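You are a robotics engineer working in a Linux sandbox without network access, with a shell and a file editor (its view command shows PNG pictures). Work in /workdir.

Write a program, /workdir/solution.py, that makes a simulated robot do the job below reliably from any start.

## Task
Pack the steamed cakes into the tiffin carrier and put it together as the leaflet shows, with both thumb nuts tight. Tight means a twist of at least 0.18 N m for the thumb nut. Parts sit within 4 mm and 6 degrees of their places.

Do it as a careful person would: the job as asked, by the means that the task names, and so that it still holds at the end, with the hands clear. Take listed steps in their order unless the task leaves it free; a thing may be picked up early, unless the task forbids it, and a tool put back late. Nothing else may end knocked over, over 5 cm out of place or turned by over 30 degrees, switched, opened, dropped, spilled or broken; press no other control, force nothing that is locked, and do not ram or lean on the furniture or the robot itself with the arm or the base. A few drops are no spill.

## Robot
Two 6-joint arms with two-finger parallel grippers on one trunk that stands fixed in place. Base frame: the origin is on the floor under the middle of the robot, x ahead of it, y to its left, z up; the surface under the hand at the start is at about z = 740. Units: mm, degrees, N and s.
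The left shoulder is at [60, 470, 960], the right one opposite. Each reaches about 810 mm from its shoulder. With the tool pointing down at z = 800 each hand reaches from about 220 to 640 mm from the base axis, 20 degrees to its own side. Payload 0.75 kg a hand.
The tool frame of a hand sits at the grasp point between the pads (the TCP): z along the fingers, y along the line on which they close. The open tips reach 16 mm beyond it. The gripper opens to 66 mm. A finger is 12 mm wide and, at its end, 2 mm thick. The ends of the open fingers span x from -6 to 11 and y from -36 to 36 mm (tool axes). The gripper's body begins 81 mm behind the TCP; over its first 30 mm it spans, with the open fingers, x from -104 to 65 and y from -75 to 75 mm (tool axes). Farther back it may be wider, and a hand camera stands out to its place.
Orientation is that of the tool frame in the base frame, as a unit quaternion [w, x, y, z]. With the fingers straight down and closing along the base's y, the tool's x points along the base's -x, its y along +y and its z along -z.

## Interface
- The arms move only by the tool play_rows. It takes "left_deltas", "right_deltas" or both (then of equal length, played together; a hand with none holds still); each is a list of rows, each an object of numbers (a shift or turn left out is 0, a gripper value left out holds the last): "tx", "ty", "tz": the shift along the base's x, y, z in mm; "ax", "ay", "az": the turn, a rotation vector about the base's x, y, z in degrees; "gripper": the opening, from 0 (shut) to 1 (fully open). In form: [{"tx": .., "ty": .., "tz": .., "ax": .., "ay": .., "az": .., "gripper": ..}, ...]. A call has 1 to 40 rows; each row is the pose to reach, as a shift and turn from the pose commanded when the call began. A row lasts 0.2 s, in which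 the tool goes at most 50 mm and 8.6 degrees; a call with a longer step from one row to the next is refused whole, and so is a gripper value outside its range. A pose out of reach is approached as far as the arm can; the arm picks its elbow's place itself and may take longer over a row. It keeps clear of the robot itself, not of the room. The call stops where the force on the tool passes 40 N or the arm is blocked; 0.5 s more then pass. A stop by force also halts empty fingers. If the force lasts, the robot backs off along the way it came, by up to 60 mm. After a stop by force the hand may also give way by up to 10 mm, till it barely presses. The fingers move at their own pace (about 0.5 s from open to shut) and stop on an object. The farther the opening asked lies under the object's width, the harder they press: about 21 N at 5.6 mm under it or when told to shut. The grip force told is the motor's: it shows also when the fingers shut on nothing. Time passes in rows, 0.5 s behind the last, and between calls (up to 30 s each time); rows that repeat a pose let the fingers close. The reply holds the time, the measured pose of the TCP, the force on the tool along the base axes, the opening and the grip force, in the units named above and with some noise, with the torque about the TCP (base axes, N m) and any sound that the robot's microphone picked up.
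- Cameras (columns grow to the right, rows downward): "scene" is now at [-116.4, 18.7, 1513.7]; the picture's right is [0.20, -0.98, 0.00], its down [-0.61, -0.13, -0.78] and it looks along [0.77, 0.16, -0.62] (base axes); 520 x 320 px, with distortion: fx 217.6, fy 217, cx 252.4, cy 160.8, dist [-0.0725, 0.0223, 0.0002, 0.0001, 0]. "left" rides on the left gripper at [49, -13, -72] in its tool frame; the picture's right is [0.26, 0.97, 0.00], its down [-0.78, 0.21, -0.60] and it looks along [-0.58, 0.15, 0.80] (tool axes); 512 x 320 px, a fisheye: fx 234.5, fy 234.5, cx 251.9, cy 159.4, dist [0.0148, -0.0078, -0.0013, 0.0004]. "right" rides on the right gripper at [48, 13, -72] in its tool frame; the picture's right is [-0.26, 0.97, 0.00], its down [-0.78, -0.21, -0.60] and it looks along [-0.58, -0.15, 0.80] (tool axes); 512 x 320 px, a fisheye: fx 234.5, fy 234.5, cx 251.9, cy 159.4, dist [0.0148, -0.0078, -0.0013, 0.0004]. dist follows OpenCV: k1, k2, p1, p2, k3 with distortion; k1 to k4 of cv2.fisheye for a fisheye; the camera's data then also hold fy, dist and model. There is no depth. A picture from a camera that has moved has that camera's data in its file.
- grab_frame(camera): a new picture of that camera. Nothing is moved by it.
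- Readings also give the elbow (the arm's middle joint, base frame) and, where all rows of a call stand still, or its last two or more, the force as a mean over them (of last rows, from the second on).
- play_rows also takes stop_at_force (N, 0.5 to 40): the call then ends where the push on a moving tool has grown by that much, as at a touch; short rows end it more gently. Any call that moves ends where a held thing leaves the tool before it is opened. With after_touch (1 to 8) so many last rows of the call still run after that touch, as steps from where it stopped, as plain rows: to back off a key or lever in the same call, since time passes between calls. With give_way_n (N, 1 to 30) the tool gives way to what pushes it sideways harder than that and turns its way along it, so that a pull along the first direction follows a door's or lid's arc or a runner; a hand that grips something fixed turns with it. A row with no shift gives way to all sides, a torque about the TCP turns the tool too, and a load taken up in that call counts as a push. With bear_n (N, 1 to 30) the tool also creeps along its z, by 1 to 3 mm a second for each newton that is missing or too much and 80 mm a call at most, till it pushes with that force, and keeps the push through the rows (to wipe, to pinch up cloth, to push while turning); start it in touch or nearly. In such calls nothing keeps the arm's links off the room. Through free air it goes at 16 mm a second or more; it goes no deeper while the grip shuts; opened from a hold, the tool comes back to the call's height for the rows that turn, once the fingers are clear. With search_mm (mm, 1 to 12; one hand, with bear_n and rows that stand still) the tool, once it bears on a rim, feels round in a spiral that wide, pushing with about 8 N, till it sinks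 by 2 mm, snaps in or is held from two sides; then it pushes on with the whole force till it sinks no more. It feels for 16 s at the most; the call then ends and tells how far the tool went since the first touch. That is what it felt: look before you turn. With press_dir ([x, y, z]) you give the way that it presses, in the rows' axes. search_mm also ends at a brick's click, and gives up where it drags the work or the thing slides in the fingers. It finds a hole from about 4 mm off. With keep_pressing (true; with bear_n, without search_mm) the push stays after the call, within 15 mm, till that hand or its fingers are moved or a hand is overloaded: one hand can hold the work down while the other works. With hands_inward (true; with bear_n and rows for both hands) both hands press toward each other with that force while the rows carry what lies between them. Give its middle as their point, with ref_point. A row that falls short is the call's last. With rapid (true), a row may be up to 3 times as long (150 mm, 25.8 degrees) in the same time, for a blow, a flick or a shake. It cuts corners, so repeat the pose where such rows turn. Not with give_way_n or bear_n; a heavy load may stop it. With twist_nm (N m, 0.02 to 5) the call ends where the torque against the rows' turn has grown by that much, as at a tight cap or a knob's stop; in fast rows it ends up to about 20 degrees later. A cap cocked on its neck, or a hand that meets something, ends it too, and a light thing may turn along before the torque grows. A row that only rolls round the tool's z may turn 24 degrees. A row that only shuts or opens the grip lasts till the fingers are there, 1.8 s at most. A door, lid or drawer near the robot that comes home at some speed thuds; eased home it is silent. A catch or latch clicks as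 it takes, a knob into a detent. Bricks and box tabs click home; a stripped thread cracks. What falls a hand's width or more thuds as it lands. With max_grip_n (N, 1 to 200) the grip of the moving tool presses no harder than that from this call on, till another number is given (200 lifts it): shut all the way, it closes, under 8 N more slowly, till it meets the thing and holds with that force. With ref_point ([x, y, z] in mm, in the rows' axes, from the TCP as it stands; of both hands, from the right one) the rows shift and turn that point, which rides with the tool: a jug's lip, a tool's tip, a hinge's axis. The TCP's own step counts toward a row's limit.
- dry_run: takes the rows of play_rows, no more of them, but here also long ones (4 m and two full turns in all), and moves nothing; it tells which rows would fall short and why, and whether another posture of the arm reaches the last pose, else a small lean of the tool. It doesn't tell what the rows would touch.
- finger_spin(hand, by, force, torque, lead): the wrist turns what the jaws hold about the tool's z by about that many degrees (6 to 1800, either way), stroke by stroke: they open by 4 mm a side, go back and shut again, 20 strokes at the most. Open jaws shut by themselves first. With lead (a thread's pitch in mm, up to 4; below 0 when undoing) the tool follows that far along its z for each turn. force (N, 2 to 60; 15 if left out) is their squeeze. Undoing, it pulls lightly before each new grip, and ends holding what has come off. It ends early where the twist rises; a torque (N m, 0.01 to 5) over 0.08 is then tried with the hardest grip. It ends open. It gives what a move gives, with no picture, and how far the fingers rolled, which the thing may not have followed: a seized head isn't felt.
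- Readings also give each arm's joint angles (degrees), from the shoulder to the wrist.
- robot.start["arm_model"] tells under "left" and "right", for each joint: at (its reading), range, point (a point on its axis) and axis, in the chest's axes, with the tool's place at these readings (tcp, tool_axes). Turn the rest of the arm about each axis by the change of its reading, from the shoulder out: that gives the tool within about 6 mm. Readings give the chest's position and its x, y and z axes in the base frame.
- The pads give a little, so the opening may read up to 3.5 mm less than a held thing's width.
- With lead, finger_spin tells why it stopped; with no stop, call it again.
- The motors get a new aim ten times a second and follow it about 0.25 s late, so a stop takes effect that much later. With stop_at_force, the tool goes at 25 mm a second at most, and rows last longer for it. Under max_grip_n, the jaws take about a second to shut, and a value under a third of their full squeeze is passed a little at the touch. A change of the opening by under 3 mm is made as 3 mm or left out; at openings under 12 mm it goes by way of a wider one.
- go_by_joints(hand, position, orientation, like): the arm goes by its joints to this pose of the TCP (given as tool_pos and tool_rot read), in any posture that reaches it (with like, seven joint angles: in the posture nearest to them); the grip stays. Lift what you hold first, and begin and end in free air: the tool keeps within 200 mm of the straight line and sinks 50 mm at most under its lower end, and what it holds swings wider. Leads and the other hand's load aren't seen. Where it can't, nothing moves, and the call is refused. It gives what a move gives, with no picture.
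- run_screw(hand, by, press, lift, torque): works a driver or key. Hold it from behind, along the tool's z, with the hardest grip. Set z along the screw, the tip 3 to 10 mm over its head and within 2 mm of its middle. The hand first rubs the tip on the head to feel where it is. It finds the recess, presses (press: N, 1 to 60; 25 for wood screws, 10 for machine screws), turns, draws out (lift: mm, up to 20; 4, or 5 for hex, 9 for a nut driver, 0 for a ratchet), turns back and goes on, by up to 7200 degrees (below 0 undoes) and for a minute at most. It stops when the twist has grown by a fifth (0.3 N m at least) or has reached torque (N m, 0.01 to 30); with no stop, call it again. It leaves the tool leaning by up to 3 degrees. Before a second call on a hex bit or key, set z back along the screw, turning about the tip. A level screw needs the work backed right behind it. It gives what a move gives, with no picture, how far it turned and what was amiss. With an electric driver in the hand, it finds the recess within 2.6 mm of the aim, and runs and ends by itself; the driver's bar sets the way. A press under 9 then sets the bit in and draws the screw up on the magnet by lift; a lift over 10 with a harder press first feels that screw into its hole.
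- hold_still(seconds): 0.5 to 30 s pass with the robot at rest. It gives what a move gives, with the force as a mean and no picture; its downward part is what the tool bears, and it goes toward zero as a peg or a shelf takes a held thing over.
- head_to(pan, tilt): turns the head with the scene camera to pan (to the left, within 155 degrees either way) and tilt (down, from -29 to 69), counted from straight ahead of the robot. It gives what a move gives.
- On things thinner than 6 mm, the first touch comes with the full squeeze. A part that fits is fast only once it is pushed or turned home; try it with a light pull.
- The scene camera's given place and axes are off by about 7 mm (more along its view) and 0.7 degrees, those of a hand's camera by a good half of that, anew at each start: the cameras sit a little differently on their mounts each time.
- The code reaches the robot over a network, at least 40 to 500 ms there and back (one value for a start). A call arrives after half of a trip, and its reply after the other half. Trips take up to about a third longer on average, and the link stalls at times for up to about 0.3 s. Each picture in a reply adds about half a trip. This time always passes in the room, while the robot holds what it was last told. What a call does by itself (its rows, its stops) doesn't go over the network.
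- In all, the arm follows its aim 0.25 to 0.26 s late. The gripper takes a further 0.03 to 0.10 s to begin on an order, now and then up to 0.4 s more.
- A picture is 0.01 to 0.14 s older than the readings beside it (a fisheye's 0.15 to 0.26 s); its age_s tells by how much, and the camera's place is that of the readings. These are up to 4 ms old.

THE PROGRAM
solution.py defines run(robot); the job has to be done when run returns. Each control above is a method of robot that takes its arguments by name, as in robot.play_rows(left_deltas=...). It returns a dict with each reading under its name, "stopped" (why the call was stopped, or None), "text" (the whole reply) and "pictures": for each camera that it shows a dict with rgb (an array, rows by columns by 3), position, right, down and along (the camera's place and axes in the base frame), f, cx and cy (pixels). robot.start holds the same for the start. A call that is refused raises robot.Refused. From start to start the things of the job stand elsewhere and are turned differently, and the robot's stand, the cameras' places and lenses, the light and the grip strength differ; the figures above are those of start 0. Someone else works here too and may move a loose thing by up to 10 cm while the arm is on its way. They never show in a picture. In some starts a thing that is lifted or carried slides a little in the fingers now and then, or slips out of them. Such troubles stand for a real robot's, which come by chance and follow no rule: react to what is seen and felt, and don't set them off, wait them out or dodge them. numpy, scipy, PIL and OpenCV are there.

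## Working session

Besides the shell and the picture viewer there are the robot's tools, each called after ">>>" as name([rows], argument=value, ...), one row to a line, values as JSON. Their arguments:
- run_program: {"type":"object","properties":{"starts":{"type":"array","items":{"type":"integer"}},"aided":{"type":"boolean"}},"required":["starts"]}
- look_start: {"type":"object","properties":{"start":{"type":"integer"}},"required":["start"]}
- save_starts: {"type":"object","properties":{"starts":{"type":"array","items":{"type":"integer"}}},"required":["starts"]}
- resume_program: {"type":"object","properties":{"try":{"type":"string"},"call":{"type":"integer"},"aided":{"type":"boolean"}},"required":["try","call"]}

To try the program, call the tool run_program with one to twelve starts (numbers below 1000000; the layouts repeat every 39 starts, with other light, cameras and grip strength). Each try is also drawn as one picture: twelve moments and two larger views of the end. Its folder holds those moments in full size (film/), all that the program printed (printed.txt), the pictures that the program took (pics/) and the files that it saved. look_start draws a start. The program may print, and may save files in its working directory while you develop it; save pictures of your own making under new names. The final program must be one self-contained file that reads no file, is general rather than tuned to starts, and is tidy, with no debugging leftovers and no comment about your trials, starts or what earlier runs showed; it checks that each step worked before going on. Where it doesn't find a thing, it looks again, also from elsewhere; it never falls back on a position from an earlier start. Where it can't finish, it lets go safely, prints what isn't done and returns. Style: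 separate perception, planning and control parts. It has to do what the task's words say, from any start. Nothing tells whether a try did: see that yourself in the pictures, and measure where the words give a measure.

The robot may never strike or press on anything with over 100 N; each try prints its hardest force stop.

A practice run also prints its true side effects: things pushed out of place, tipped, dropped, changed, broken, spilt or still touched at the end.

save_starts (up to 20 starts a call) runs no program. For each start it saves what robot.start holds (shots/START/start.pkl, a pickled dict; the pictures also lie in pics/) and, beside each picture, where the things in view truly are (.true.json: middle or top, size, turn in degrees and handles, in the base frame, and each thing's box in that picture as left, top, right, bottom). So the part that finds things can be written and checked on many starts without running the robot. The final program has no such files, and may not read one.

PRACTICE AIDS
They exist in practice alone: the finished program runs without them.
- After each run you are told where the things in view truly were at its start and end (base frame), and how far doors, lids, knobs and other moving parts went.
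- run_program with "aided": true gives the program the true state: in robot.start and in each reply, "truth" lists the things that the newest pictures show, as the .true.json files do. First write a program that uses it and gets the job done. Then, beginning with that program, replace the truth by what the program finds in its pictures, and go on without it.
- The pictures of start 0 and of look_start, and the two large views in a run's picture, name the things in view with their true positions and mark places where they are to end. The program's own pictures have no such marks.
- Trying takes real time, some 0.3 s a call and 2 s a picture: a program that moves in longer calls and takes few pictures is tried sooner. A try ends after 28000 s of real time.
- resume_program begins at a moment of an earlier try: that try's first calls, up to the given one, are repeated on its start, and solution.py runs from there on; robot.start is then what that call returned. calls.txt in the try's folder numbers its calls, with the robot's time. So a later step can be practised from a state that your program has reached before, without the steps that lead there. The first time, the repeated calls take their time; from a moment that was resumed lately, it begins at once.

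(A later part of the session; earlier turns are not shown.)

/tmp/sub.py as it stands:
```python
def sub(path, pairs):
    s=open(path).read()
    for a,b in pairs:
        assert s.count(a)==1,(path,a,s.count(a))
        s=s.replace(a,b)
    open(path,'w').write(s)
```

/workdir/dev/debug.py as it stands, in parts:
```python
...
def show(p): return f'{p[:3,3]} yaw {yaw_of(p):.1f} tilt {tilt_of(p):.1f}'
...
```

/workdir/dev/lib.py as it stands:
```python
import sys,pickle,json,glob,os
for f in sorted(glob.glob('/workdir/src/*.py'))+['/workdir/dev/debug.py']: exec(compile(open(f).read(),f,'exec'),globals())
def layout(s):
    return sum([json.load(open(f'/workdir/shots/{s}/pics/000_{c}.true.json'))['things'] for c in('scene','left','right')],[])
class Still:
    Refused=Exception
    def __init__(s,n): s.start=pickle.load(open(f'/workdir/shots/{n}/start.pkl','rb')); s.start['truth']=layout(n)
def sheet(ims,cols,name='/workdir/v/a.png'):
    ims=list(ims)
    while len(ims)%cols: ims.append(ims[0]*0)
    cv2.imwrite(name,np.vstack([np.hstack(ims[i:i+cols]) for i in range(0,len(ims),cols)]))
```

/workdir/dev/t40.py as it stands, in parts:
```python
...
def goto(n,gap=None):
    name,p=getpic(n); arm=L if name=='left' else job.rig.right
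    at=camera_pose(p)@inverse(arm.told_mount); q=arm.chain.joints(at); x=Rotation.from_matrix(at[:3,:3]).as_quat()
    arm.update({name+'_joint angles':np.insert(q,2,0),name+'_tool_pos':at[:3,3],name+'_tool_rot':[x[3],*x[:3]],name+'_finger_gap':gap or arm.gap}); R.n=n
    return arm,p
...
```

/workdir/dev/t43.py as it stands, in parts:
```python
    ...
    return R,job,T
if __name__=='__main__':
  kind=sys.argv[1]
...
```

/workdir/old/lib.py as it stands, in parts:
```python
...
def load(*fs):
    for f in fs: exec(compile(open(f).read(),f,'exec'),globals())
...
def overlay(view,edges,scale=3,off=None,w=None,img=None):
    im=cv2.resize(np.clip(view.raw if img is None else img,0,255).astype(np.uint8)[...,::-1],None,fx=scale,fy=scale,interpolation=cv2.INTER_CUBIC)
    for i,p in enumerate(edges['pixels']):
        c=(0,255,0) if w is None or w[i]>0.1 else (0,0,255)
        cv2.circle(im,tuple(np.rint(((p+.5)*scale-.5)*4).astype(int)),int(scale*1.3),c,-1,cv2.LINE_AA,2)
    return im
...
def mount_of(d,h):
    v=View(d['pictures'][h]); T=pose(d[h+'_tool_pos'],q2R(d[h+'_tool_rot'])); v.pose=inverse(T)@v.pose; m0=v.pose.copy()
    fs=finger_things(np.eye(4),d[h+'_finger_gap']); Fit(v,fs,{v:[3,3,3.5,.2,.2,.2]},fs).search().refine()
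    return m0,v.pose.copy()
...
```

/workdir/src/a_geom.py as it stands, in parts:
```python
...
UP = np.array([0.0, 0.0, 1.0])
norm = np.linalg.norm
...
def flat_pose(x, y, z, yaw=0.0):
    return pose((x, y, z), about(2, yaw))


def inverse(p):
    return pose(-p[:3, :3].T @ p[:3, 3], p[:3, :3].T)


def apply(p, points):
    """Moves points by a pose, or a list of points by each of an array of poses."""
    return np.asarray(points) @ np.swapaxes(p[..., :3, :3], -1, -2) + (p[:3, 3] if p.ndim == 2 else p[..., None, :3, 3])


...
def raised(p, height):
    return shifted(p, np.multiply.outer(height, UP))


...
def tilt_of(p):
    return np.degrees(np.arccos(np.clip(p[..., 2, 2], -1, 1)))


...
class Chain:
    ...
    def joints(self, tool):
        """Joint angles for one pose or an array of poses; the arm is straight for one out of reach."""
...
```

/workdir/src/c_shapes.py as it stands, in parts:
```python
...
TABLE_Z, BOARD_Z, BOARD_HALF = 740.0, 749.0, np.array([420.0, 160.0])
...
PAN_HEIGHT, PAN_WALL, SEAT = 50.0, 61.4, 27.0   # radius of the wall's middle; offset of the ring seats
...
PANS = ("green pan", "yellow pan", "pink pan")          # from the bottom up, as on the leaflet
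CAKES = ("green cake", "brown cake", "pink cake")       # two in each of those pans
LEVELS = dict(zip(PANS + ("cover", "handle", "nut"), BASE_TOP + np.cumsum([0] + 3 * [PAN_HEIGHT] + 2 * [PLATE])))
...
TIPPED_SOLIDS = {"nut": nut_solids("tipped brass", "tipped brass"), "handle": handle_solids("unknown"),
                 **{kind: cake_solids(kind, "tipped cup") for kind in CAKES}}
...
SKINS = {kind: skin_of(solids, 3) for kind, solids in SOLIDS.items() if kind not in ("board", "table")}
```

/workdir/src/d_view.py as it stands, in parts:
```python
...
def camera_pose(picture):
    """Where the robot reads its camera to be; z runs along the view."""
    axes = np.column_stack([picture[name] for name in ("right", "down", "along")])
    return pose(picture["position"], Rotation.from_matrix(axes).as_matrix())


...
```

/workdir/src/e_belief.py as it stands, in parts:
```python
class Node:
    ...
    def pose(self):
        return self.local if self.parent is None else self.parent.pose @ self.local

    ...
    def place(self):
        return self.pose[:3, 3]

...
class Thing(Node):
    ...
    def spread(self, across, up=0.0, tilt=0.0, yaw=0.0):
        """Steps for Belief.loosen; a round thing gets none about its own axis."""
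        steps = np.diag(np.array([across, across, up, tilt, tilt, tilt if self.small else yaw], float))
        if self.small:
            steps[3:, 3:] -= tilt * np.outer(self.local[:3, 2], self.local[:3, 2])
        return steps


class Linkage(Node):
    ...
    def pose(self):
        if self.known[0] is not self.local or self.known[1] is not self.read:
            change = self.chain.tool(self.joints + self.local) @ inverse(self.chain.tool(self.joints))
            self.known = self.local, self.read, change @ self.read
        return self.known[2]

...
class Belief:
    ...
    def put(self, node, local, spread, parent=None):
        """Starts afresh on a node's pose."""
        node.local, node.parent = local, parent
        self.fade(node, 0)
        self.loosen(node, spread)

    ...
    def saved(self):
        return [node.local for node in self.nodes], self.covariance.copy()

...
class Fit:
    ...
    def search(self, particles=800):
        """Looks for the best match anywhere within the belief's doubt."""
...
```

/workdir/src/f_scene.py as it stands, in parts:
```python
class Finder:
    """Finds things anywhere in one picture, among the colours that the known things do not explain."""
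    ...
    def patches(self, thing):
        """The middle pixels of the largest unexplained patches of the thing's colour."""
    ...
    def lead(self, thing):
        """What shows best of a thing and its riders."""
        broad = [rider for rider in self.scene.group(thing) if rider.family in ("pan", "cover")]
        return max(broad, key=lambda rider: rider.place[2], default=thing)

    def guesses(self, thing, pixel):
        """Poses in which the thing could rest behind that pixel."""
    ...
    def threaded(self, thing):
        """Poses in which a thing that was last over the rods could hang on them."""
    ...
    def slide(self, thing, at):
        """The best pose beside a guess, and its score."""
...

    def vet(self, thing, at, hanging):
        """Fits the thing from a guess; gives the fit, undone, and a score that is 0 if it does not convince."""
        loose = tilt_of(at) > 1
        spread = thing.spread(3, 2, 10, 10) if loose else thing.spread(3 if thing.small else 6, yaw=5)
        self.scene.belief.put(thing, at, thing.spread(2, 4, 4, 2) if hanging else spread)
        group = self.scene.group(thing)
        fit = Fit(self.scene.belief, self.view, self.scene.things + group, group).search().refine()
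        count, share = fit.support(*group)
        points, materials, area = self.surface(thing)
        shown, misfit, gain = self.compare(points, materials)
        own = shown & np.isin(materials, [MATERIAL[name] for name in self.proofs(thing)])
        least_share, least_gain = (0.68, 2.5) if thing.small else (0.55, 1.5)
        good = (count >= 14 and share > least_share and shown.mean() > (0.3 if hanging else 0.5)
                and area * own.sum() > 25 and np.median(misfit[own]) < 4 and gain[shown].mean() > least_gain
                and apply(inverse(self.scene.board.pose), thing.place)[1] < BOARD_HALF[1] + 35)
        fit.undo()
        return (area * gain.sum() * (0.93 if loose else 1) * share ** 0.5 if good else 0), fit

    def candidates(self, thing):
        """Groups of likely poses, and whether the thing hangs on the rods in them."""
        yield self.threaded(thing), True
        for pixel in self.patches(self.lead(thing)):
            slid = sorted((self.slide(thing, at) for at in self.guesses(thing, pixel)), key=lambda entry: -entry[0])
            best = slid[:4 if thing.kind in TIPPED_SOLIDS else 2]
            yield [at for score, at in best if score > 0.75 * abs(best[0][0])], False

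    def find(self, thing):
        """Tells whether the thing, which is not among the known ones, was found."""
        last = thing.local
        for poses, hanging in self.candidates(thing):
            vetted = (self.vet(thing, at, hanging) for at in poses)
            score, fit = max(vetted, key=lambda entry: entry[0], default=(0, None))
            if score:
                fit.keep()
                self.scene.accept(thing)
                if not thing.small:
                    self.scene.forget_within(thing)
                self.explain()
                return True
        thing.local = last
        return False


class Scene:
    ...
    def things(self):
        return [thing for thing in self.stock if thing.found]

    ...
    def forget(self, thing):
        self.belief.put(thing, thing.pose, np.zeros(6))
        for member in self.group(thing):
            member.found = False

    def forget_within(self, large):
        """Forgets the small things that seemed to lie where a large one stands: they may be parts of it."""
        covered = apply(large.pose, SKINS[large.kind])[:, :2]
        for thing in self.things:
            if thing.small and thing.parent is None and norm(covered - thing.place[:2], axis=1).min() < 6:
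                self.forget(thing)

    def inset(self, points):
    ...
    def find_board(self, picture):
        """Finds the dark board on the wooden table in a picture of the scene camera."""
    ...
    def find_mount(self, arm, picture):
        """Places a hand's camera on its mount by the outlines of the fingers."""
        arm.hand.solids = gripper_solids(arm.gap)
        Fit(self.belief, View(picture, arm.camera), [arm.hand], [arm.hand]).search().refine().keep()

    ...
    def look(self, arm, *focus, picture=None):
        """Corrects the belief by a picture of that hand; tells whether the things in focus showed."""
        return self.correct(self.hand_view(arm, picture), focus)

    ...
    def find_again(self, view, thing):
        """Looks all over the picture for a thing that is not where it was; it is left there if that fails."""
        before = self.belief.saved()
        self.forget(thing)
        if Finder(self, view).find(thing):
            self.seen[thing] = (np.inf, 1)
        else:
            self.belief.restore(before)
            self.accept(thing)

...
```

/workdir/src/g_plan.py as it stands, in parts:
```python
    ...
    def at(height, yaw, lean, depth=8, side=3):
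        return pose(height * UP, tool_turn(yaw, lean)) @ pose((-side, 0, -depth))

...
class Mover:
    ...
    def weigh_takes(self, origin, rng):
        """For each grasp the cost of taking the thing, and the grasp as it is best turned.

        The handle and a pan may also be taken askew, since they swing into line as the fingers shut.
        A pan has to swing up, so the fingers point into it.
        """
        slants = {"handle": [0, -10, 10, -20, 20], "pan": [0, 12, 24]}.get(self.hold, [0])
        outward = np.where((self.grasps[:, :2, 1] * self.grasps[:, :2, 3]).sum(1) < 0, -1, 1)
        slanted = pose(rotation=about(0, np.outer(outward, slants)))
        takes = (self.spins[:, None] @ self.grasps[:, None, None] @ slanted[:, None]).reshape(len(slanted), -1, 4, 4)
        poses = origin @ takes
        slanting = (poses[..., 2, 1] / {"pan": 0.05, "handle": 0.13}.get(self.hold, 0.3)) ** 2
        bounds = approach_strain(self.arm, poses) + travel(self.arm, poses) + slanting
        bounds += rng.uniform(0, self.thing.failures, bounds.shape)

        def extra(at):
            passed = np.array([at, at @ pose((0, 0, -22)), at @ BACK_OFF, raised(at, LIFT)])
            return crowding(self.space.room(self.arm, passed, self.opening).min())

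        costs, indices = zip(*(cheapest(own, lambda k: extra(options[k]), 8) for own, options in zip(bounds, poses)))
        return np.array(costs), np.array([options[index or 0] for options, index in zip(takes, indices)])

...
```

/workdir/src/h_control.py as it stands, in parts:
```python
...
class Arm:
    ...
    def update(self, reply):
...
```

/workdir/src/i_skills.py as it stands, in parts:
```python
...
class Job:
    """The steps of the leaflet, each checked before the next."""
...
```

View /workdir/v/a.png

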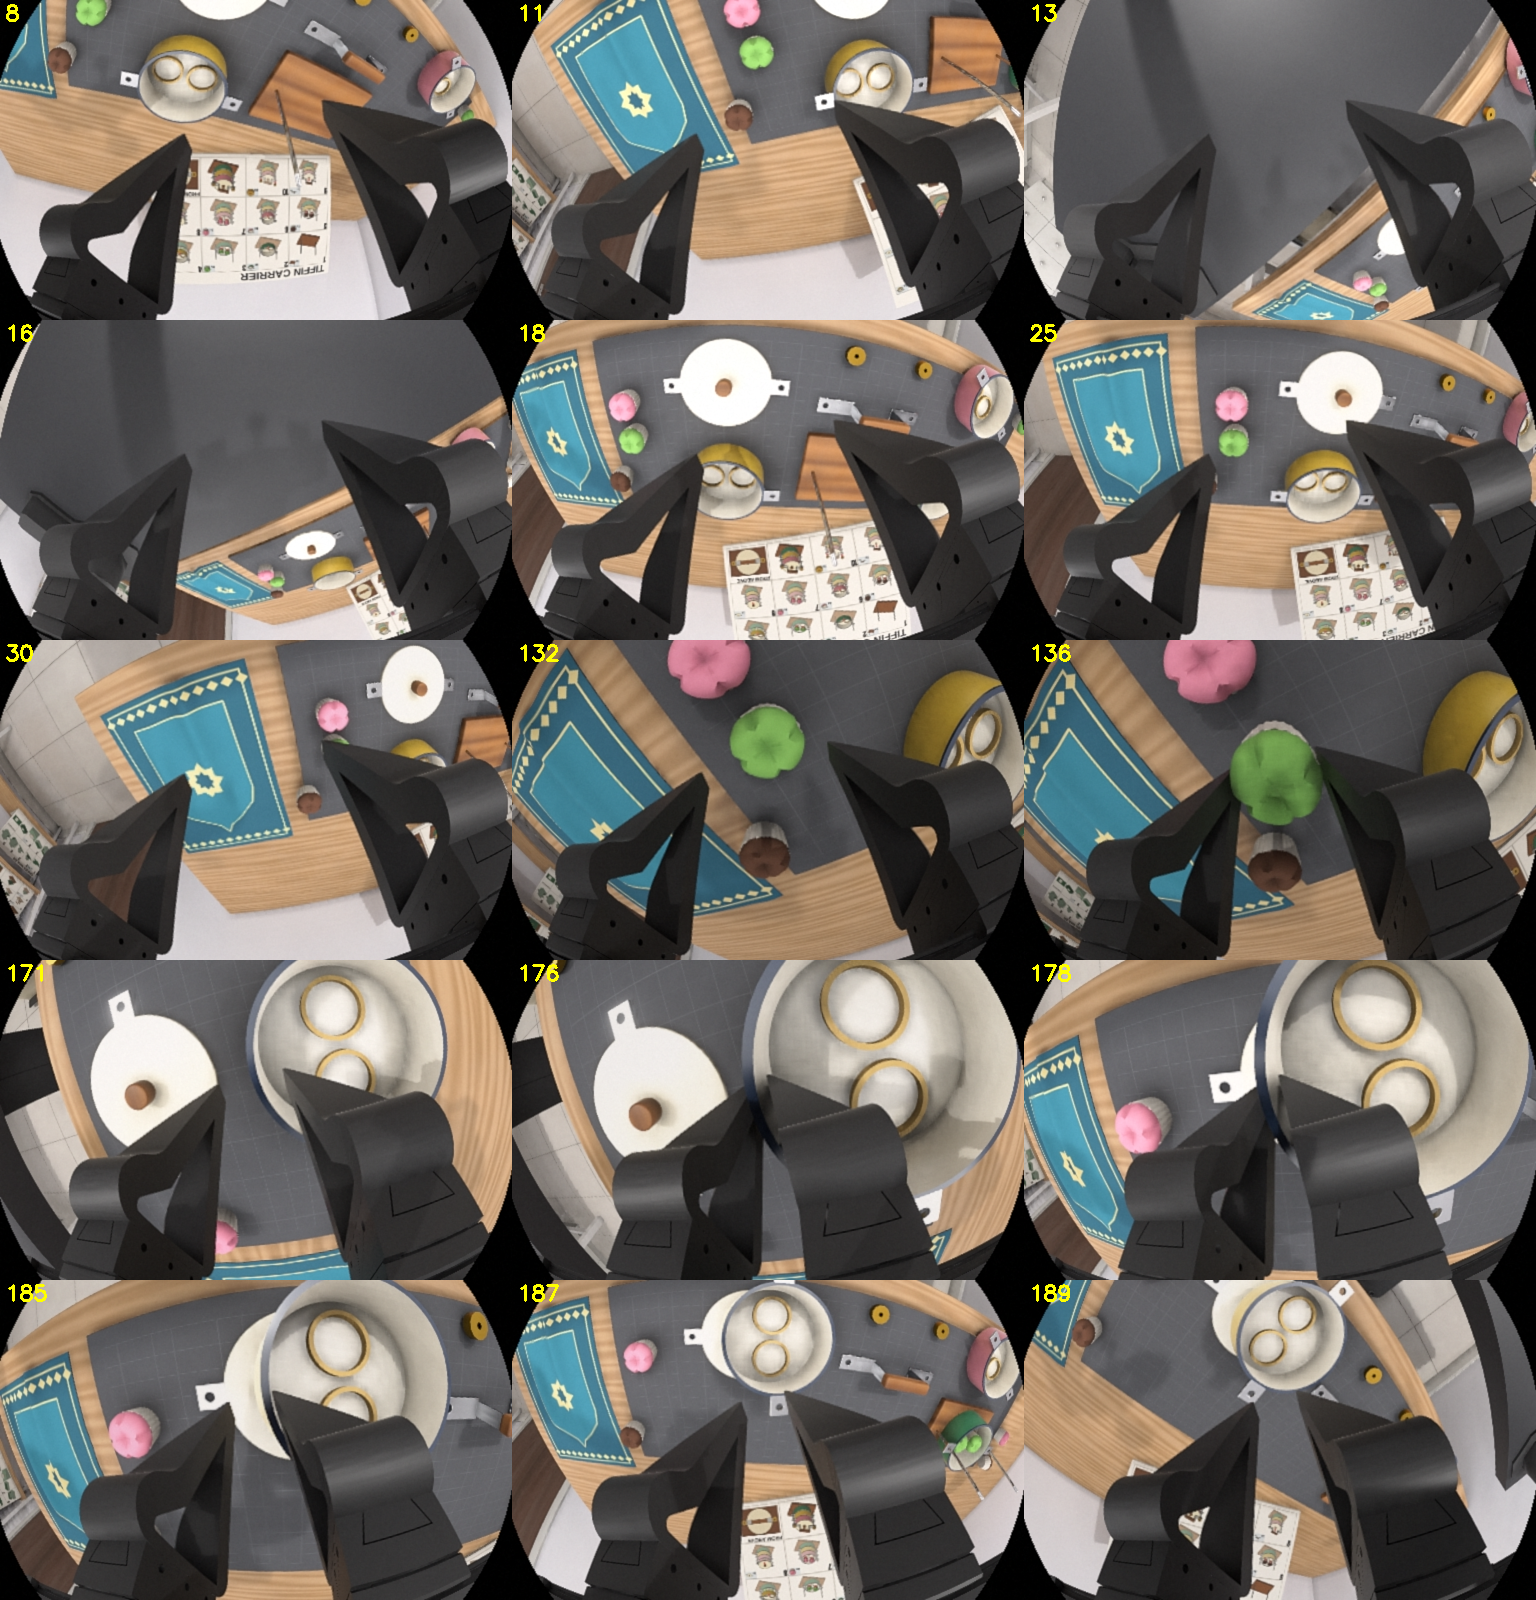

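View /workdir/v/b.png

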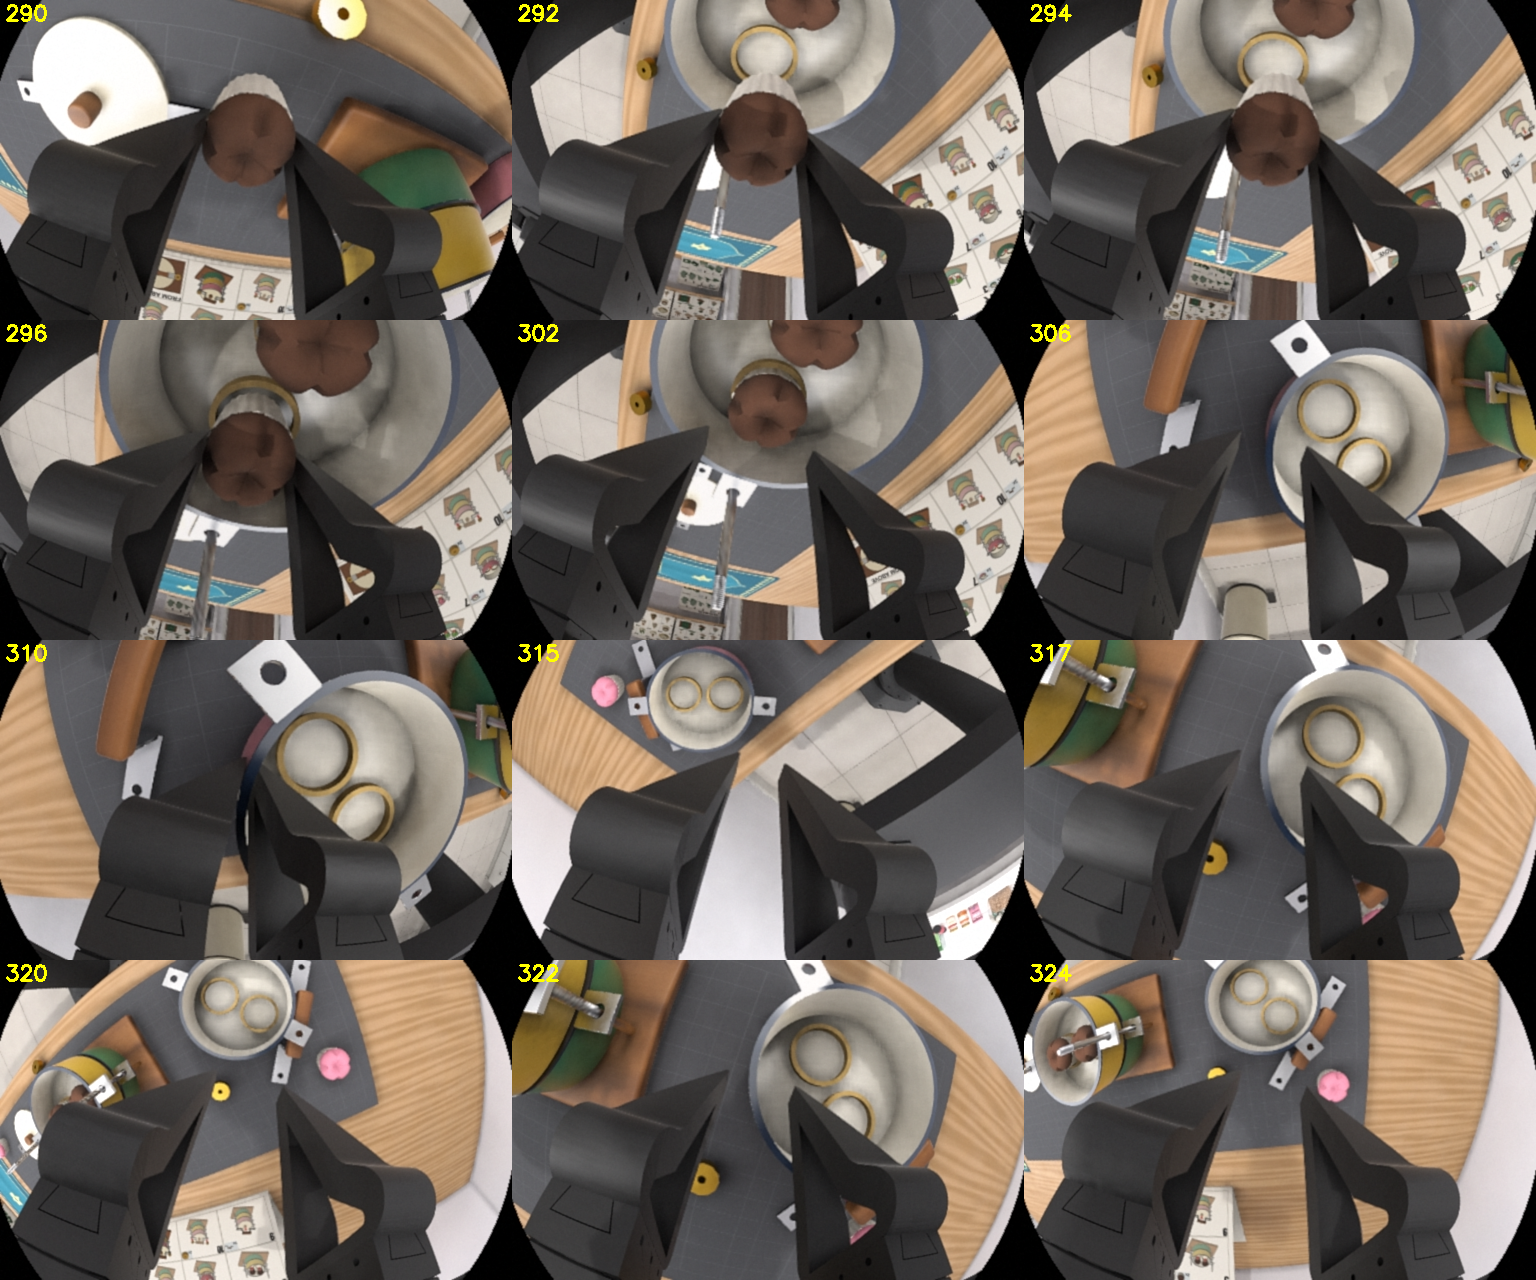

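```bash
cd /workdir/dev; cat > pr.py <<'E'
# perception-only replay from a run's pictures
from lib import *
import lib
lib.DRAW=False; lib.LOUD=True
class Play:
    def __init__(s,run,n):
        s.D=f'/workdir/runs/{run}/pics'; s.R=R=Still(n); R.n=0; R.t=0; R.truth=None
        s.job=job=Job(R); s.sc=sc=job.scene; s.b=job.rig.belief; s.ims=[]; s.T={t.kind:t for t in sc.stock}
        sc.find_board(R.start['pictures']['scene'])
        for arm in job.rig.arms: sc.find_mount(arm,R.start['pictures'][arm.name])
        for arm in job.rig.arms: sc.look(arm,picture=R.start['pictures'][arm.name])
        s.numbers=sorted(int(f.split('/')[-1].split('_')[0]) for f in glob.glob(s.D+'/*.png'))[3:]
    def goto(s,n,gap=None):
        f=glob.glob(f'{s.D}/{n:03d}_*.png')[0]; p=json.load(open(f[:-4]+'.json')); p['rgb']=cv2.imread(f)[...,::-1].copy(); name=f.split('_')[-1][:-4]
        arm=getattr(s.job.rig,name); at=camera_pose(p)@inverse(arm.told_mount); q=arm.chain.joints(at); x=Rotation.from_matrix(at[:3,:3]).as_quat()
        arm.update({name+'_joint angles':np.insert(q,2,0),name+'_tool_pos':at[:3,3],name+'_tool_rot':[x[3],*x[:3]],name+'_finger_gap':gap or arm.gap}); s.R.n=n
        s.job.rig.picture=lambda name:p
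        return arm
    def draw(s,n):
        im=overlay(s.sc.last,s.sc.things,1); cv2.putText(im,str(n),(5,20),0,0.7,(0,255,255),2); s.ims.append(im)
    def see(s,n,gap=None,*focus,draw=False):
        r=s.sc.look(s.goto(n,gap),*focus)
        if draw: s.draw(n)
        return r
    def inspect(s,n,gap,thing,draw=False):
        r=s.sc.inspect(s.goto(n,gap),thing); print('   inspect',n,r,show(thing.pose),s.sc.seen.get(thing))
        if draw: s.draw(n)
        return r
E
cat > t48.py <<'E'
from pr import *
P=Play('036_start1037',1037)
for n in [n for n in P.numbers if n<=38]:
    P.see(n,draw=n>6); print('      missing',[t.kind for t in P.sc.missing])
for t in P.sc.things: print(t.kind,show(t.pose))
sheet(P.ims,3)
E
ls /workdir/shots | tr '\n' ' ' | tail -c 200
```

```text
 18 19 2 20 21 22 23 24 25 26 27 28 29 3 30 31 32 33 34 35 36 37 38 39 4 40 41 42 43 44 45 46 47 48 49 5 50 51 52 53 54 55 56 57 58 59 6 60 61 62 63 64 65 66 67 68 69 7 70 71 72 73 74 75 76 77 78 8 9 
```

>>> save_starts(starts=[1037,1054])

```text
shots/1037: start.pkl, pics/000_scene.true.json, pics/000_right.true.json, pics/000_left.true.json
shots/1054: start.pkl, pics/000_scene.true.json, pics/000_right.true.json, pics/000_left.true.json
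```

```bash
cd /workdir/dev; cat > t49.py <<'E'
from pr import *
P=Play('036_start1054',1054); sc=P.sc; T=P.T; b=P.b
for n in [n for n in P.numbers if n<=14]: P.see(n)
print('missing',[t.kind for t in sc.missing],'frame',show(sc.frame.pose),'board',show(sc.board.pose))
fr=sc.frame; off=sc.frame.place-[600,185,749]
b.put(fr,flat_pose(*([485,230,749]+off),-89),fr.spread(3,yaw=2))
for k in PANS[:2]: b.put(T[k],pose(LEVELS[k]*UP),T[k].spread(1,.6,1,.6),fr); T[k].found=True
k=0
for t in sc.stock:
    if t.kind in CAKES[:2]: b.put(t,pose(((-1)**k*SEAT,0,4)),t.spread(1),T[PANS[CAKES.index(t.kind)]]); t.found=True; k+=1
h=T['handle']; b.put(h,flat_pose(*([528,511,749]+off),-34),h.spread(3,yaw=3)); h.found=True
nut=min(sc.stock[-2:],key=lambda t:norm(t.place-[430,147,749])); b.put(nut,pose([573,386,749]+off),nut.spread(3)); nut.found=True
for t in sc.missing: t.parent=fr
pan=T['pink pan']
if __name__=='__main__':
    P.inspect(306,30,pan)
    sc.forget(pan)
    for a,c in ((315,317),(320,322),(324,326),(328,330)):
        P.see(a,30,draw=True); print(pan.found,show(pan.pose))
        if pan.found: P.inspect(c,30,pan,True); sc.forget(pan)
    sheet(P.ims,3,'/workdir/v/b.png')
E
(OMP_NUM_THREADS=1 python3 t49.py > /tmp/t49.txt 2>&1 &); OMP_NUM_THREADS=1 python3 t48.py 2>&1 | cut -c1-200; sleep 3; cut -c1-200 /tmp/t49.txt
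```

```text
  [0] t=0 look 3.9s 
     FOUND frame [553.4  85.1 749. ] yaw -90.5 tilt 0.0 
     FOUND cover [379.9 344.7 749. ] yaw -119.3 tilt 0.0 
     FOUND pink pan [367.6 305.4 749. ] yaw -122.2 tilt 0.0 
     FOUND handle [440.6  86.  749. ] yaw -90.4 tilt 0.0 
     FOUND nut [355.3 150.1 749. ] yaw 0.0 tilt 0.0 
     FOUND nut [360.4  36.  749. ] yaw 0.0 tilt 0.0 
  [0] t=0 look 2.2s 
     FOUND green cake [ 496.  -280.2  749. ] yaw -0.0 tilt 0.0 
     FOUND brown cake [ 583.6 -332.3  749. ] yaw 0.0 tilt 0.0 
     FOUND pink cake [ 438.8 -281.7  749. ] yaw 0.0 tilt 0.0 
  [3] t=0 look 4.0s BAD [('cover', 117, 0.09)]
     FOUND green pan [579.8 303.7 749. ] yaw -90.7 tilt 0.0 
     FOUND green cake [376.6 493.5 749. ] yaw 0.0 tilt 0.0 
      missing ['yellow pan', 'brown cake', 'pink cake']
  [6] t=0 look 1.0s BAD [('cover', 144, 0.03)]
     FOUND pink cake [531.5 515.  749. ] yaw 0.0 tilt 0.0 
      missing ['yellow pan', 'brown cake']
  [8] t=0 look 1.5s BAD [('cover', 27, 0.37)]
     FOUND yellow pan [ 578.6 -134.   749. ] yaw -90.0 tilt 0.0 
      missing ['brown cake']
  [11] t=0 look 0.2s 
      missing ['brown cake']
  [13] t=0 look 0.3s 
      missing ['brown cake']
  [16] t=0 look 0.4s BAD [('cover', 17, 0.0), ('pink pan', 21, 0.19)]
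      missing ['brown cake']
  [18] t=0 look 1.0s 
      missing ['brown cake']
  [22] t=0 look 0.5s BAD [('cover', 23, 0.0)]
      missing ['brown cake']
  [25] t=0 look 0.9s 
      missing ['brown cake']
  [27] t=0 look 1.9s BAD [('cover', 106, 0.04)]
      missing ['brown cake']
  [30] t=0 look 0.5s 
      missing ['brown cake']
  [32] t=0 look 0.6s BAD [('cover', 170, 0.04)]
     FOUND brown cake [635.3 517.1 755.5] yaw 109.3 tilt 76.1 
      missing []
  [35] t=0 look 0.1s 
      missing []
  [38] t=0 look 0.3s BAD [('frame', 25, 0.0), ('cover', 23, 0.09), ('pink pan', 222, 0.37)]
      missing []
board [499.1  84.6 749. ] yaw -90.1 tilt 0.0
table [499.1  84.6 749. ] yaw -90.1 tilt 0.0
frame [554.2  84.7 749. ] yaw -90.1 tilt 0.0
cover [377.9 342.3 749. ] yaw -119.0 tilt 0.0
green pan [580.  303.1 749. ] yaw -90.1 tilt 0.0
yellow pan [ 579.6 -133.6  749. ] yaw -90.0 tilt 0.0
pink pan [366.4 302.9 749. ] yaw -121.7 tilt 0.0
handle [441.3  84.6 749. ] yaw -90.0 tilt 0.0
green cake [ 498.9 -280.4  749. ] yaw -0.0 tilt 0.0
brown cake [ 586.  -332.6  749. ] yaw 0.0 tilt 0.0
pink cake [ 441.1 -282.5  749. ] yaw -0.0 tilt 0.0
green cake [376.6 491.5 749. ] yaw -0.0 tilt 0.0
brown cake [635.2 517.1 755.5] yaw 109.3 tilt 76.1
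pink cake [530.8 515.6 749. ] yaw -0.0 tilt 0.0
nut [355.1 148.  749. ] yaw 0.0 tilt 0.0
nut [361.   33.8 749. ] yaw 0.0 tilt 0.0
```

```bash
cd /workdir; cut -c1-200 /tmp/t49.txt; python3 - <<'E'
import re,glob,ast,collections
for f in sorted(glob.glob('runs/03[015]_*/log.txt')):
    out=[]
    for l in open(f):
        m=re.search(r'\[(\d+)\] t=.*BAD (\[.*\])',l)
        if m:
            b=ast.literal_eval(m[2]); 
            for k,c,s in b:
                if c>60 and s<0.2 and k not in('board',) : out.append(f'{m[1]}:{k}:{c}:{s}')
    print(f[5:17],' '.join(out)[:330])
E
```

```text
  [0] t=0 look 3.5s 
     FOUND frame [599.3 178.1 749. ] yaw -90.4 tilt 0.0 
     FOUND handle [485.4 178.9 749. ] yaw -90.3 tilt 0.0 
     FOUND pink cake [ 423.9 -183.9  749. ] yaw 0.0 tilt 0.0 
     FOUND nut [428.7 141.6 749. ] yaw 0.0 tilt 0.0 
  [0] t=0 look 2.1s 
     FOUND cover [465.2 -37.6 749. ] yaw -90.4 tilt 0.0 
     FOUND green cake [ 521. -226.  749.] yaw -0.0 tilt 0.0 
     FOUND brown cake [ 642.7 -218.6  749. ] yaw 0.0 tilt 0.0 
     FOUND nut [376.1 106.7 743.5] yaw -146.0 tilt 19.9 
  [3] t=0 look 3.1s 
     FOUND green pan [621.1 400.4 749. ] yaw -89.9 tilt 0.0 
     FOUND pink pan [437.4 404.1 749. ] yaw -151.9 tilt 0.0 
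     FOUND brown cake [518.1 601.2 752.5] yaw 58.7 tilt 21.3 
     FOUND pink cake [594.4 540.  749. ] yaw -0.0 tilt 0.0 
  [6] t=0 look 0.2s 
  [8] t=0 look 0.8s 
     FOUND yellow pan [621.7 -35.6 749. ] yaw -89.8 tilt 0.0 
  [11] t=0 look 0.3s 
  [13] t=0 look 0.2s 
missing ['green cake'] frame [595.4 182.7 749. ] yaw -89.9 tilt 0.0 board [540.7 182.6 749. ] yaw -90.0 tilt 0.0
  [306] t=0 look 0.3s pink pan 788 0.88 ; 
   inspect 306 True [436.9 406.3 749. ] yaw -152.4 tilt 0.0 (np.int64(788), np.float64(0.8769035532994924))
  [315] t=0 look 2.5s BAD [('handle', 238, 0.29)]
False [436.9 406.3 749. ] yaw -152.4 tilt 0.0
  [320] t=0 look 1.2s BAD [('handle', 172, 0.31)]
     FOUND pink pan [475.5 457.5 749. ] yaw -140.0 tilt 0.0 
True [475.5 457.5 749. ] yaw -140.0 tilt 0.0
  [322] t=0 look 1.4s pink pan 692 0.39 ; BAD [('handle', 84, 0.25)]
   inspect 322 False [475.1 457.6 749. ] yaw -140.0 tilt 0.0 (np.int64(692), np.float64(0.3872832369942196))
  [324] t=0 look 1.2s BAD [('handle', 201, 0.37)]
     FOUND pink pan [475.1 457.4 749. ] yaw -139.9 tilt 0.0 
True [475.1 457.4 749. ] yaw -139.9 tilt 0.0
  [326] t=0 look 1.4s pink pan 695 0.38 ; BAD [('handle', 81, 0.32)]
   inspect 326 False [475.  457.5 749. ] yaw -139.9 tilt 0.0 (np.int64(695), np.float64(0.37841726618705035))
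  [328] t=0 look 0.9s BAD [('handle', 185, 0.38)]
     FOUND pink pan [474.7 457.8 749. ] yaw -140.3 tilt 0.0 
True [474.7 457.8 749. ] yaw -140.3 tilt 0.0
  [330] t=0 look 1.1s pink pan 690 0.37 ; 
   inspect 330 False [474.6 457.7 749. ] yaw -140.3 tilt 0.0 (np.int64(690), np.float64(0.36666666666666664))
030_start196 
030_start200 
030_start203 2:yellow pan:260:0.18
030_start211 
030_start213 17:yellow pan:95:0.16 22:pink pan:243:0.14 25:pink cake:61:0.11 35:green pan:221:0.19 75:handle:153:0.14 188:frame:126:0.15 200:frame:268:0.04 200:green pan:246:0.1 200:yellow pan:131:0.05 202:frame:74:0.11 202:yellow pan:685:0.09 205:frame:202:0.06 211:frame:97:0.05 220:frame:169:0.1 220:green pan:187:0.13
030_start214 
030_start217 
030_start219 
030_start223 
030_start225 
030_start229 
030_start232 36:frame:263:0.14 38:frame:142:0.03 42:frame:125:0.08
031_start236 149:pink cake:143:0.17 151:pink cake:127:0.17 156:pink cake:121:0.18 158:pink cake:120:0.13 163:pink cake:129:0.16
031_start237 
031_start243 
031_start247 
031_start251 
031_start254 
031_start257 174:pink cake:117:0.19
031_start260 
031_start265 
031_start269 
031_start270 424:pink pan:61:0.08
031_start272 192:pink cake:68:0.16 197:pink cake:103:0.09
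035_start14/ 
035_start16/ 101:frame:68:0.19
035_start18/ 
035_start24/ 
035_start30/ 
035_start4/l 
```

```bash
cd /workdir; python3 - <<'E'
import sys; sys.path.insert(0,'/tmp')
from sub import sub
sub('/workdir/src/f_scene.py',[
('''    def vet(self, thing, at, hanging):
        """Fits the thing from a guess; gives the fit, undone, and a score that is 0 if it does not convince."""
        loose = tilt_of(at) > 1
        spread = thing.spread(3, 2, 10, 10) if loose else thing.spread(3 if thing.small else 6, yaw=5)
        self.scene.belief.put(thing, at, thing.spread(2, 4, 4, 2) if hanging else spread)
''','''    def vet(self, thing, at, stance):
        """Fits the thing from a guess; gives the fit, undone, and a score that is 0 if it does not convince."""
        loose, hanging, propped = tilt_of(at) > 1, stance == "hanging", stance == "propped"
        spread = thing.spread(3, 2, 10, 10) if loose else thing.spread(3 if thing.small else 6, yaw=5)
        spread = thing.spread(2, 4, 4, 2) if hanging else thing.spread(7, 6, 7, 7) if propped else spread
        self.scene.belief.put(thing, at, spread)
'''),
('''        least_share, least_gain = (0.68, 2.5) if thing.small else (0.55, 1.5)
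''','''        least_share, least_gain = (0.68, 2.5) if thing.small else (0.62 if propped else 0.55, 1.5)
'''),
('''                and apply(inverse(self.scene.board.pose), thing.place)[1] < BOARD_HALF[1] + 35)
''','''                and apply(inverse(self.scene.board.pose), thing.place)[1] < BOARD_HALF[1] + 35
                and (not propped or TABLE_Z - 5 < apply(thing.pose, SKINS[thing.kind])[:, 2].min() < BOARD_Z + 28))
'''),
('''        """Groups of likely poses, and whether the thing hangs on the rods in them."""
        yield self.threaded(thing), True
        for pixel in self.patches(self.lead(thing)):
            slid = sorted((self.slide(thing, at) for at in self.guesses(thing, pixel)), key=lambda entry: -entry[0])
            best = slid[:4 if thing.kind in TIPPED_SOLIDS else 2]
            yield [at for score, at in best if score > 0.75 * abs(best[0][0])], False
''','''        """Groups of likely poses, and how the thing stands in them: one that got lost may be propped on another."""
        last, likely = thing.pose, []
        yield self.threaded(thing), "hanging"
        for pixel in self.patches(self.lead(thing)):
            slid = sorted((self.slide(thing, at) for at in self.guesses(thing, pixel)), key=lambda entry: -entry[0])
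            best = slid[:4 if thing.kind in TIPPED_SOLIDS else 2]
            likely.append([at for score, at in best if score > 0.75 * abs(best[0][0])])
            yield likely[-1], "resting"
        if thing.family in ("pan", "cover") and last[:3, 3].any():
            for poses in filter(None, likely):
                yield [raised(poses[0], 8), raised(poses[0], 20), *[last] * (last[2, 3] < BOARD_Z + 40)], "propped"
'''),
('''        for poses, hanging in self.candidates(thing):
            vetted = (self.vet(thing, at, hanging) for at in poses)
''','''        for poses, stance in self.candidates(thing):
            vetted = (self.vet(thing, at, stance) for at in poses)
'''),
('''        """Forgets the small things that seemed to lie where a large one stands: they may be parts of it."""
        covered = apply(large.pose, SKINS[large.kind])[:, :2]
        for thing in self.things:
            if thing.small and thing.parent is None and norm(covered - thing.place[:2], axis=1).min() < 6:
                self.forget(thing)
''','''        """Forgets the things that seemed to lie where a large one stands: they may be parts of it."""
        covered = apply(large.pose, SKINS[large.kind])[:, :2]
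        for thing in self.things[3:]:
            if thing.small:
                within = norm(covered - thing.place[:2], axis=1).min() < 6
            else:
                within = norm((thing.place - large.place) * [1, 1, 10]) < 55 and tilt_of(large.pose) < 3
            if within and thing.parent is None and thing is not large:
                self.forget(thing)
'''),
('''        """Looks all over the picture for a thing that is not where it was; it is left there if that fails."""
        before = self.belief.saved()
        self.forget(thing)
        if Finder(self, view).find(thing):
            self.seen[thing] = (np.inf, 1)
        else:
''','''        """Looks all over the picture for a thing that is not where it was.

        If that fails it is left there, unless it is a loose part of which there is clearly no trace.
        """
        before, (count, share) = self.belief.saved(), self.seen.get(thing, (0, 0))
        self.forget(thing)
        if Finder(self, view).find(thing):
            self.seen[thing] = (np.inf, 1)
        elif thing.small or thing is self.frame or count < 100 or share > 0.1:
'''),
])
sub('/workdir/src/g_plan.py',[('''        slanting = (poses[..., 2, 1] / {"pan": 0.05, "handle": 0.13}.get(self.hold, 0.3)) ** 2
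''','''        slopes = (takes if self.hold == "pan" else poses)[..., 2, 1]
        slanting = (slopes / {"pan": 0.05, "handle": 0.13}.get(self.hold, 0.3)) ** 2
''')])
E
grep -n "things\[2:\]\|things\[3:\]" src/*.py
cd dev; cat > t50.py <<'E'
from pr import *
P=Play('036_start1037',1037); sc=P.sc; T=P.T; b=P.b
for n in [n for n in P.numbers if n<=35]:
    P.see(n); print('      missing',[t.kind for t in P.sc.missing])
print(show(T['cover'].pose))
fr=sc.frame; b.put(fr,flat_pose(538,312,749,-90),fr.spread(3,yaw=2)); b.put(T['green pan'],pose(16*UP),T['green pan'].spread(1),fr)
for k,t in enumerate(t for t in sc.stock if t.kind=='green cake'): b.put(t,pose(((-1)**k*SEAT,0,4)),t.spread(1),T['green pan'])
pan=T['yellow pan']
for n in (132,136): P.see(n,60)
P.inspect(171,30,pan)
b.put(pan,flat_pose(410,-108,749,3),pan.spread(3,yaw=2))
P.inspect(185,20,pan,True)
for n in (187,189,191,194,196,198):
    b.put(pan,flat_pose(410,-108,900,3),np.zeros(6)); sc.forget(pan); P.see(n,20,draw=True)
sheet(P.ims,3)
E
(OMP_NUM_THREADS=1 python3 t49.py > /tmp/t49.txt 2>&1 &); OMP_NUM_THREADS=1 python3 t50.py 2>&1 | cut -c1-200; sleep 3; cut -c1-200 /tmp/t49.txt | tail -22
```

```text
src/f_scene.py:205:        for thing in self.things[3:]:
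src/f_scene.py:274:        for thing in self.things[2:]:
src/f_scene.py:284:        for thing in self.things[2:]:
src/g_plan.py:113:        others = [thing for thing in scene.things[2:] if not thing.rides_on(ignored)]
src/g_plan.py:442:        loose = [thing for thing in self.scene.things[2:] if not thing.rides_on(frame)]
  [0] t=0 look 4.3s 
     FOUND frame [553.4  85.1 749. ] yaw -90.5 tilt 0.0 
     FOUND pink pan [367.6 305.4 749. ] yaw -122.2 tilt 0.0 
     FOUND handle [440.6  86.  749. ] yaw -90.4 tilt 0.0 
     FOUND nut [355.3 150.1 749. ] yaw 0.0 tilt 0.0 
     FOUND nut [360.4  36.  749. ] yaw 0.0 tilt 0.0 
  [0] t=0 look 1.6s 
     FOUND cover [ 419.5 -132.4  749. ] yaw -90.4 tilt 0.0 
     FOUND green cake [ 495.6 -280.4  749. ] yaw -0.0 tilt 0.0 
     FOUND brown cake [ 583.2 -332.6  749. ] yaw 0.0 tilt 0.0 
     FOUND pink cake [ 438.4 -281.9  749. ] yaw 0.0 tilt 0.0 
Traceback (most recent call last):
  File "/workdir/dev/t50.py", line 4, in <module>
    P.see(n); print('      missing',[t.kind for t in P.sc.missing])
    ~~~~~^^^
  File "/workdir/dev/pr.py", line 22, in see
    r=s.sc.look(s.goto(n,gap),*focus)
  File "/workdir/src/f_scene.py", line 271, in look
    return self.correct(self.hand_view(arm, picture), focus)
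           ~~~~~~~~~~~~^^^^^^^^^^^^^^^^^^^^^^^^^^^^^^^^^^^^^
  File "/workdir/dev/debug.py", line 46, in look
    t0=time.process_time(); had=self.things; r=_look(self,view,focus); R=self.rig.robot; n=R.n
                                               ~~~~~^^^^^^^^^^^^^^^^^
  File "/workdir/src/f_scene.py", line 293, in correct
    finder.find(thing)
    ~~~~~~~~~~~^^^^^^^
  File "/workdir/src/f_scene.py", line 155, in find
    for poses, stance in self.candidates(thing):
                         ~~~~~~~~~~~~~~~^^^^^^^
  File "/workdir/src/f_scene.py", line 150, in candidates
    yield [raised(poses[0], 8), raised(poses[0], 20), *[last] * (last[2, 3] < BOARD_Z + 40)], "propped"
                                                       ~~~~~~~^~~~~~~~~~~~~~~~~~~~~~~~~~~~~
TypeError: can't multiply sequence by non-int of type 'numpy.bool'
Traceback (most recent call last):
  File "/workdir/dev/t49.py", line 3, in <module>
    for n in [n for n in P.numbers if n<=14]: P.see(n)
                                              ~~~~~^^^
  File "/workdir/dev/pr.py", line 22, in see
    r=s.sc.look(s.goto(n,gap),*focus)
  File "/workdir/src/f_scene.py", line 271, in look
    return self.correct(self.hand_view(arm, picture), focus)
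           ~~~~~~~~~~~~^^^^^^^^^^^^^^^^^^^^^^^^^^^^^^^^^^^^^
  File "/workdir/dev/debug.py", line 46, in look
    t0=time.process_time(); had=self.things; r=_look(self,view,focus); R=self.rig.robot; n=R.n
                                               ~~~~~^^^^^^^^^^^^^^^^^
  File "/workdir/src/f_scene.py", line 293, in correct
    finder.find(thing)
    ~~~~~~~~~~~^^^^^^^
  File "/workdir/src/f_scene.py", line 155, in find
    for poses, stance in self.candidates(thing):
                         ~~~~~~~~~~~~~~~^^^^^^^
  File "/workdir/src/f_scene.py", line 150, in candidates
    yield [raised(poses[0], 8), raised(poses[0], 20), *[last] * (last[2, 3] < BOARD_Z + 40)], "propped"
                                                       ~~~~~~~^~~~~~~~~~~~~~~~~~~~~~~~~~~~~
TypeError: can't multiply sequence by non-int of type 'numpy.bool'
```

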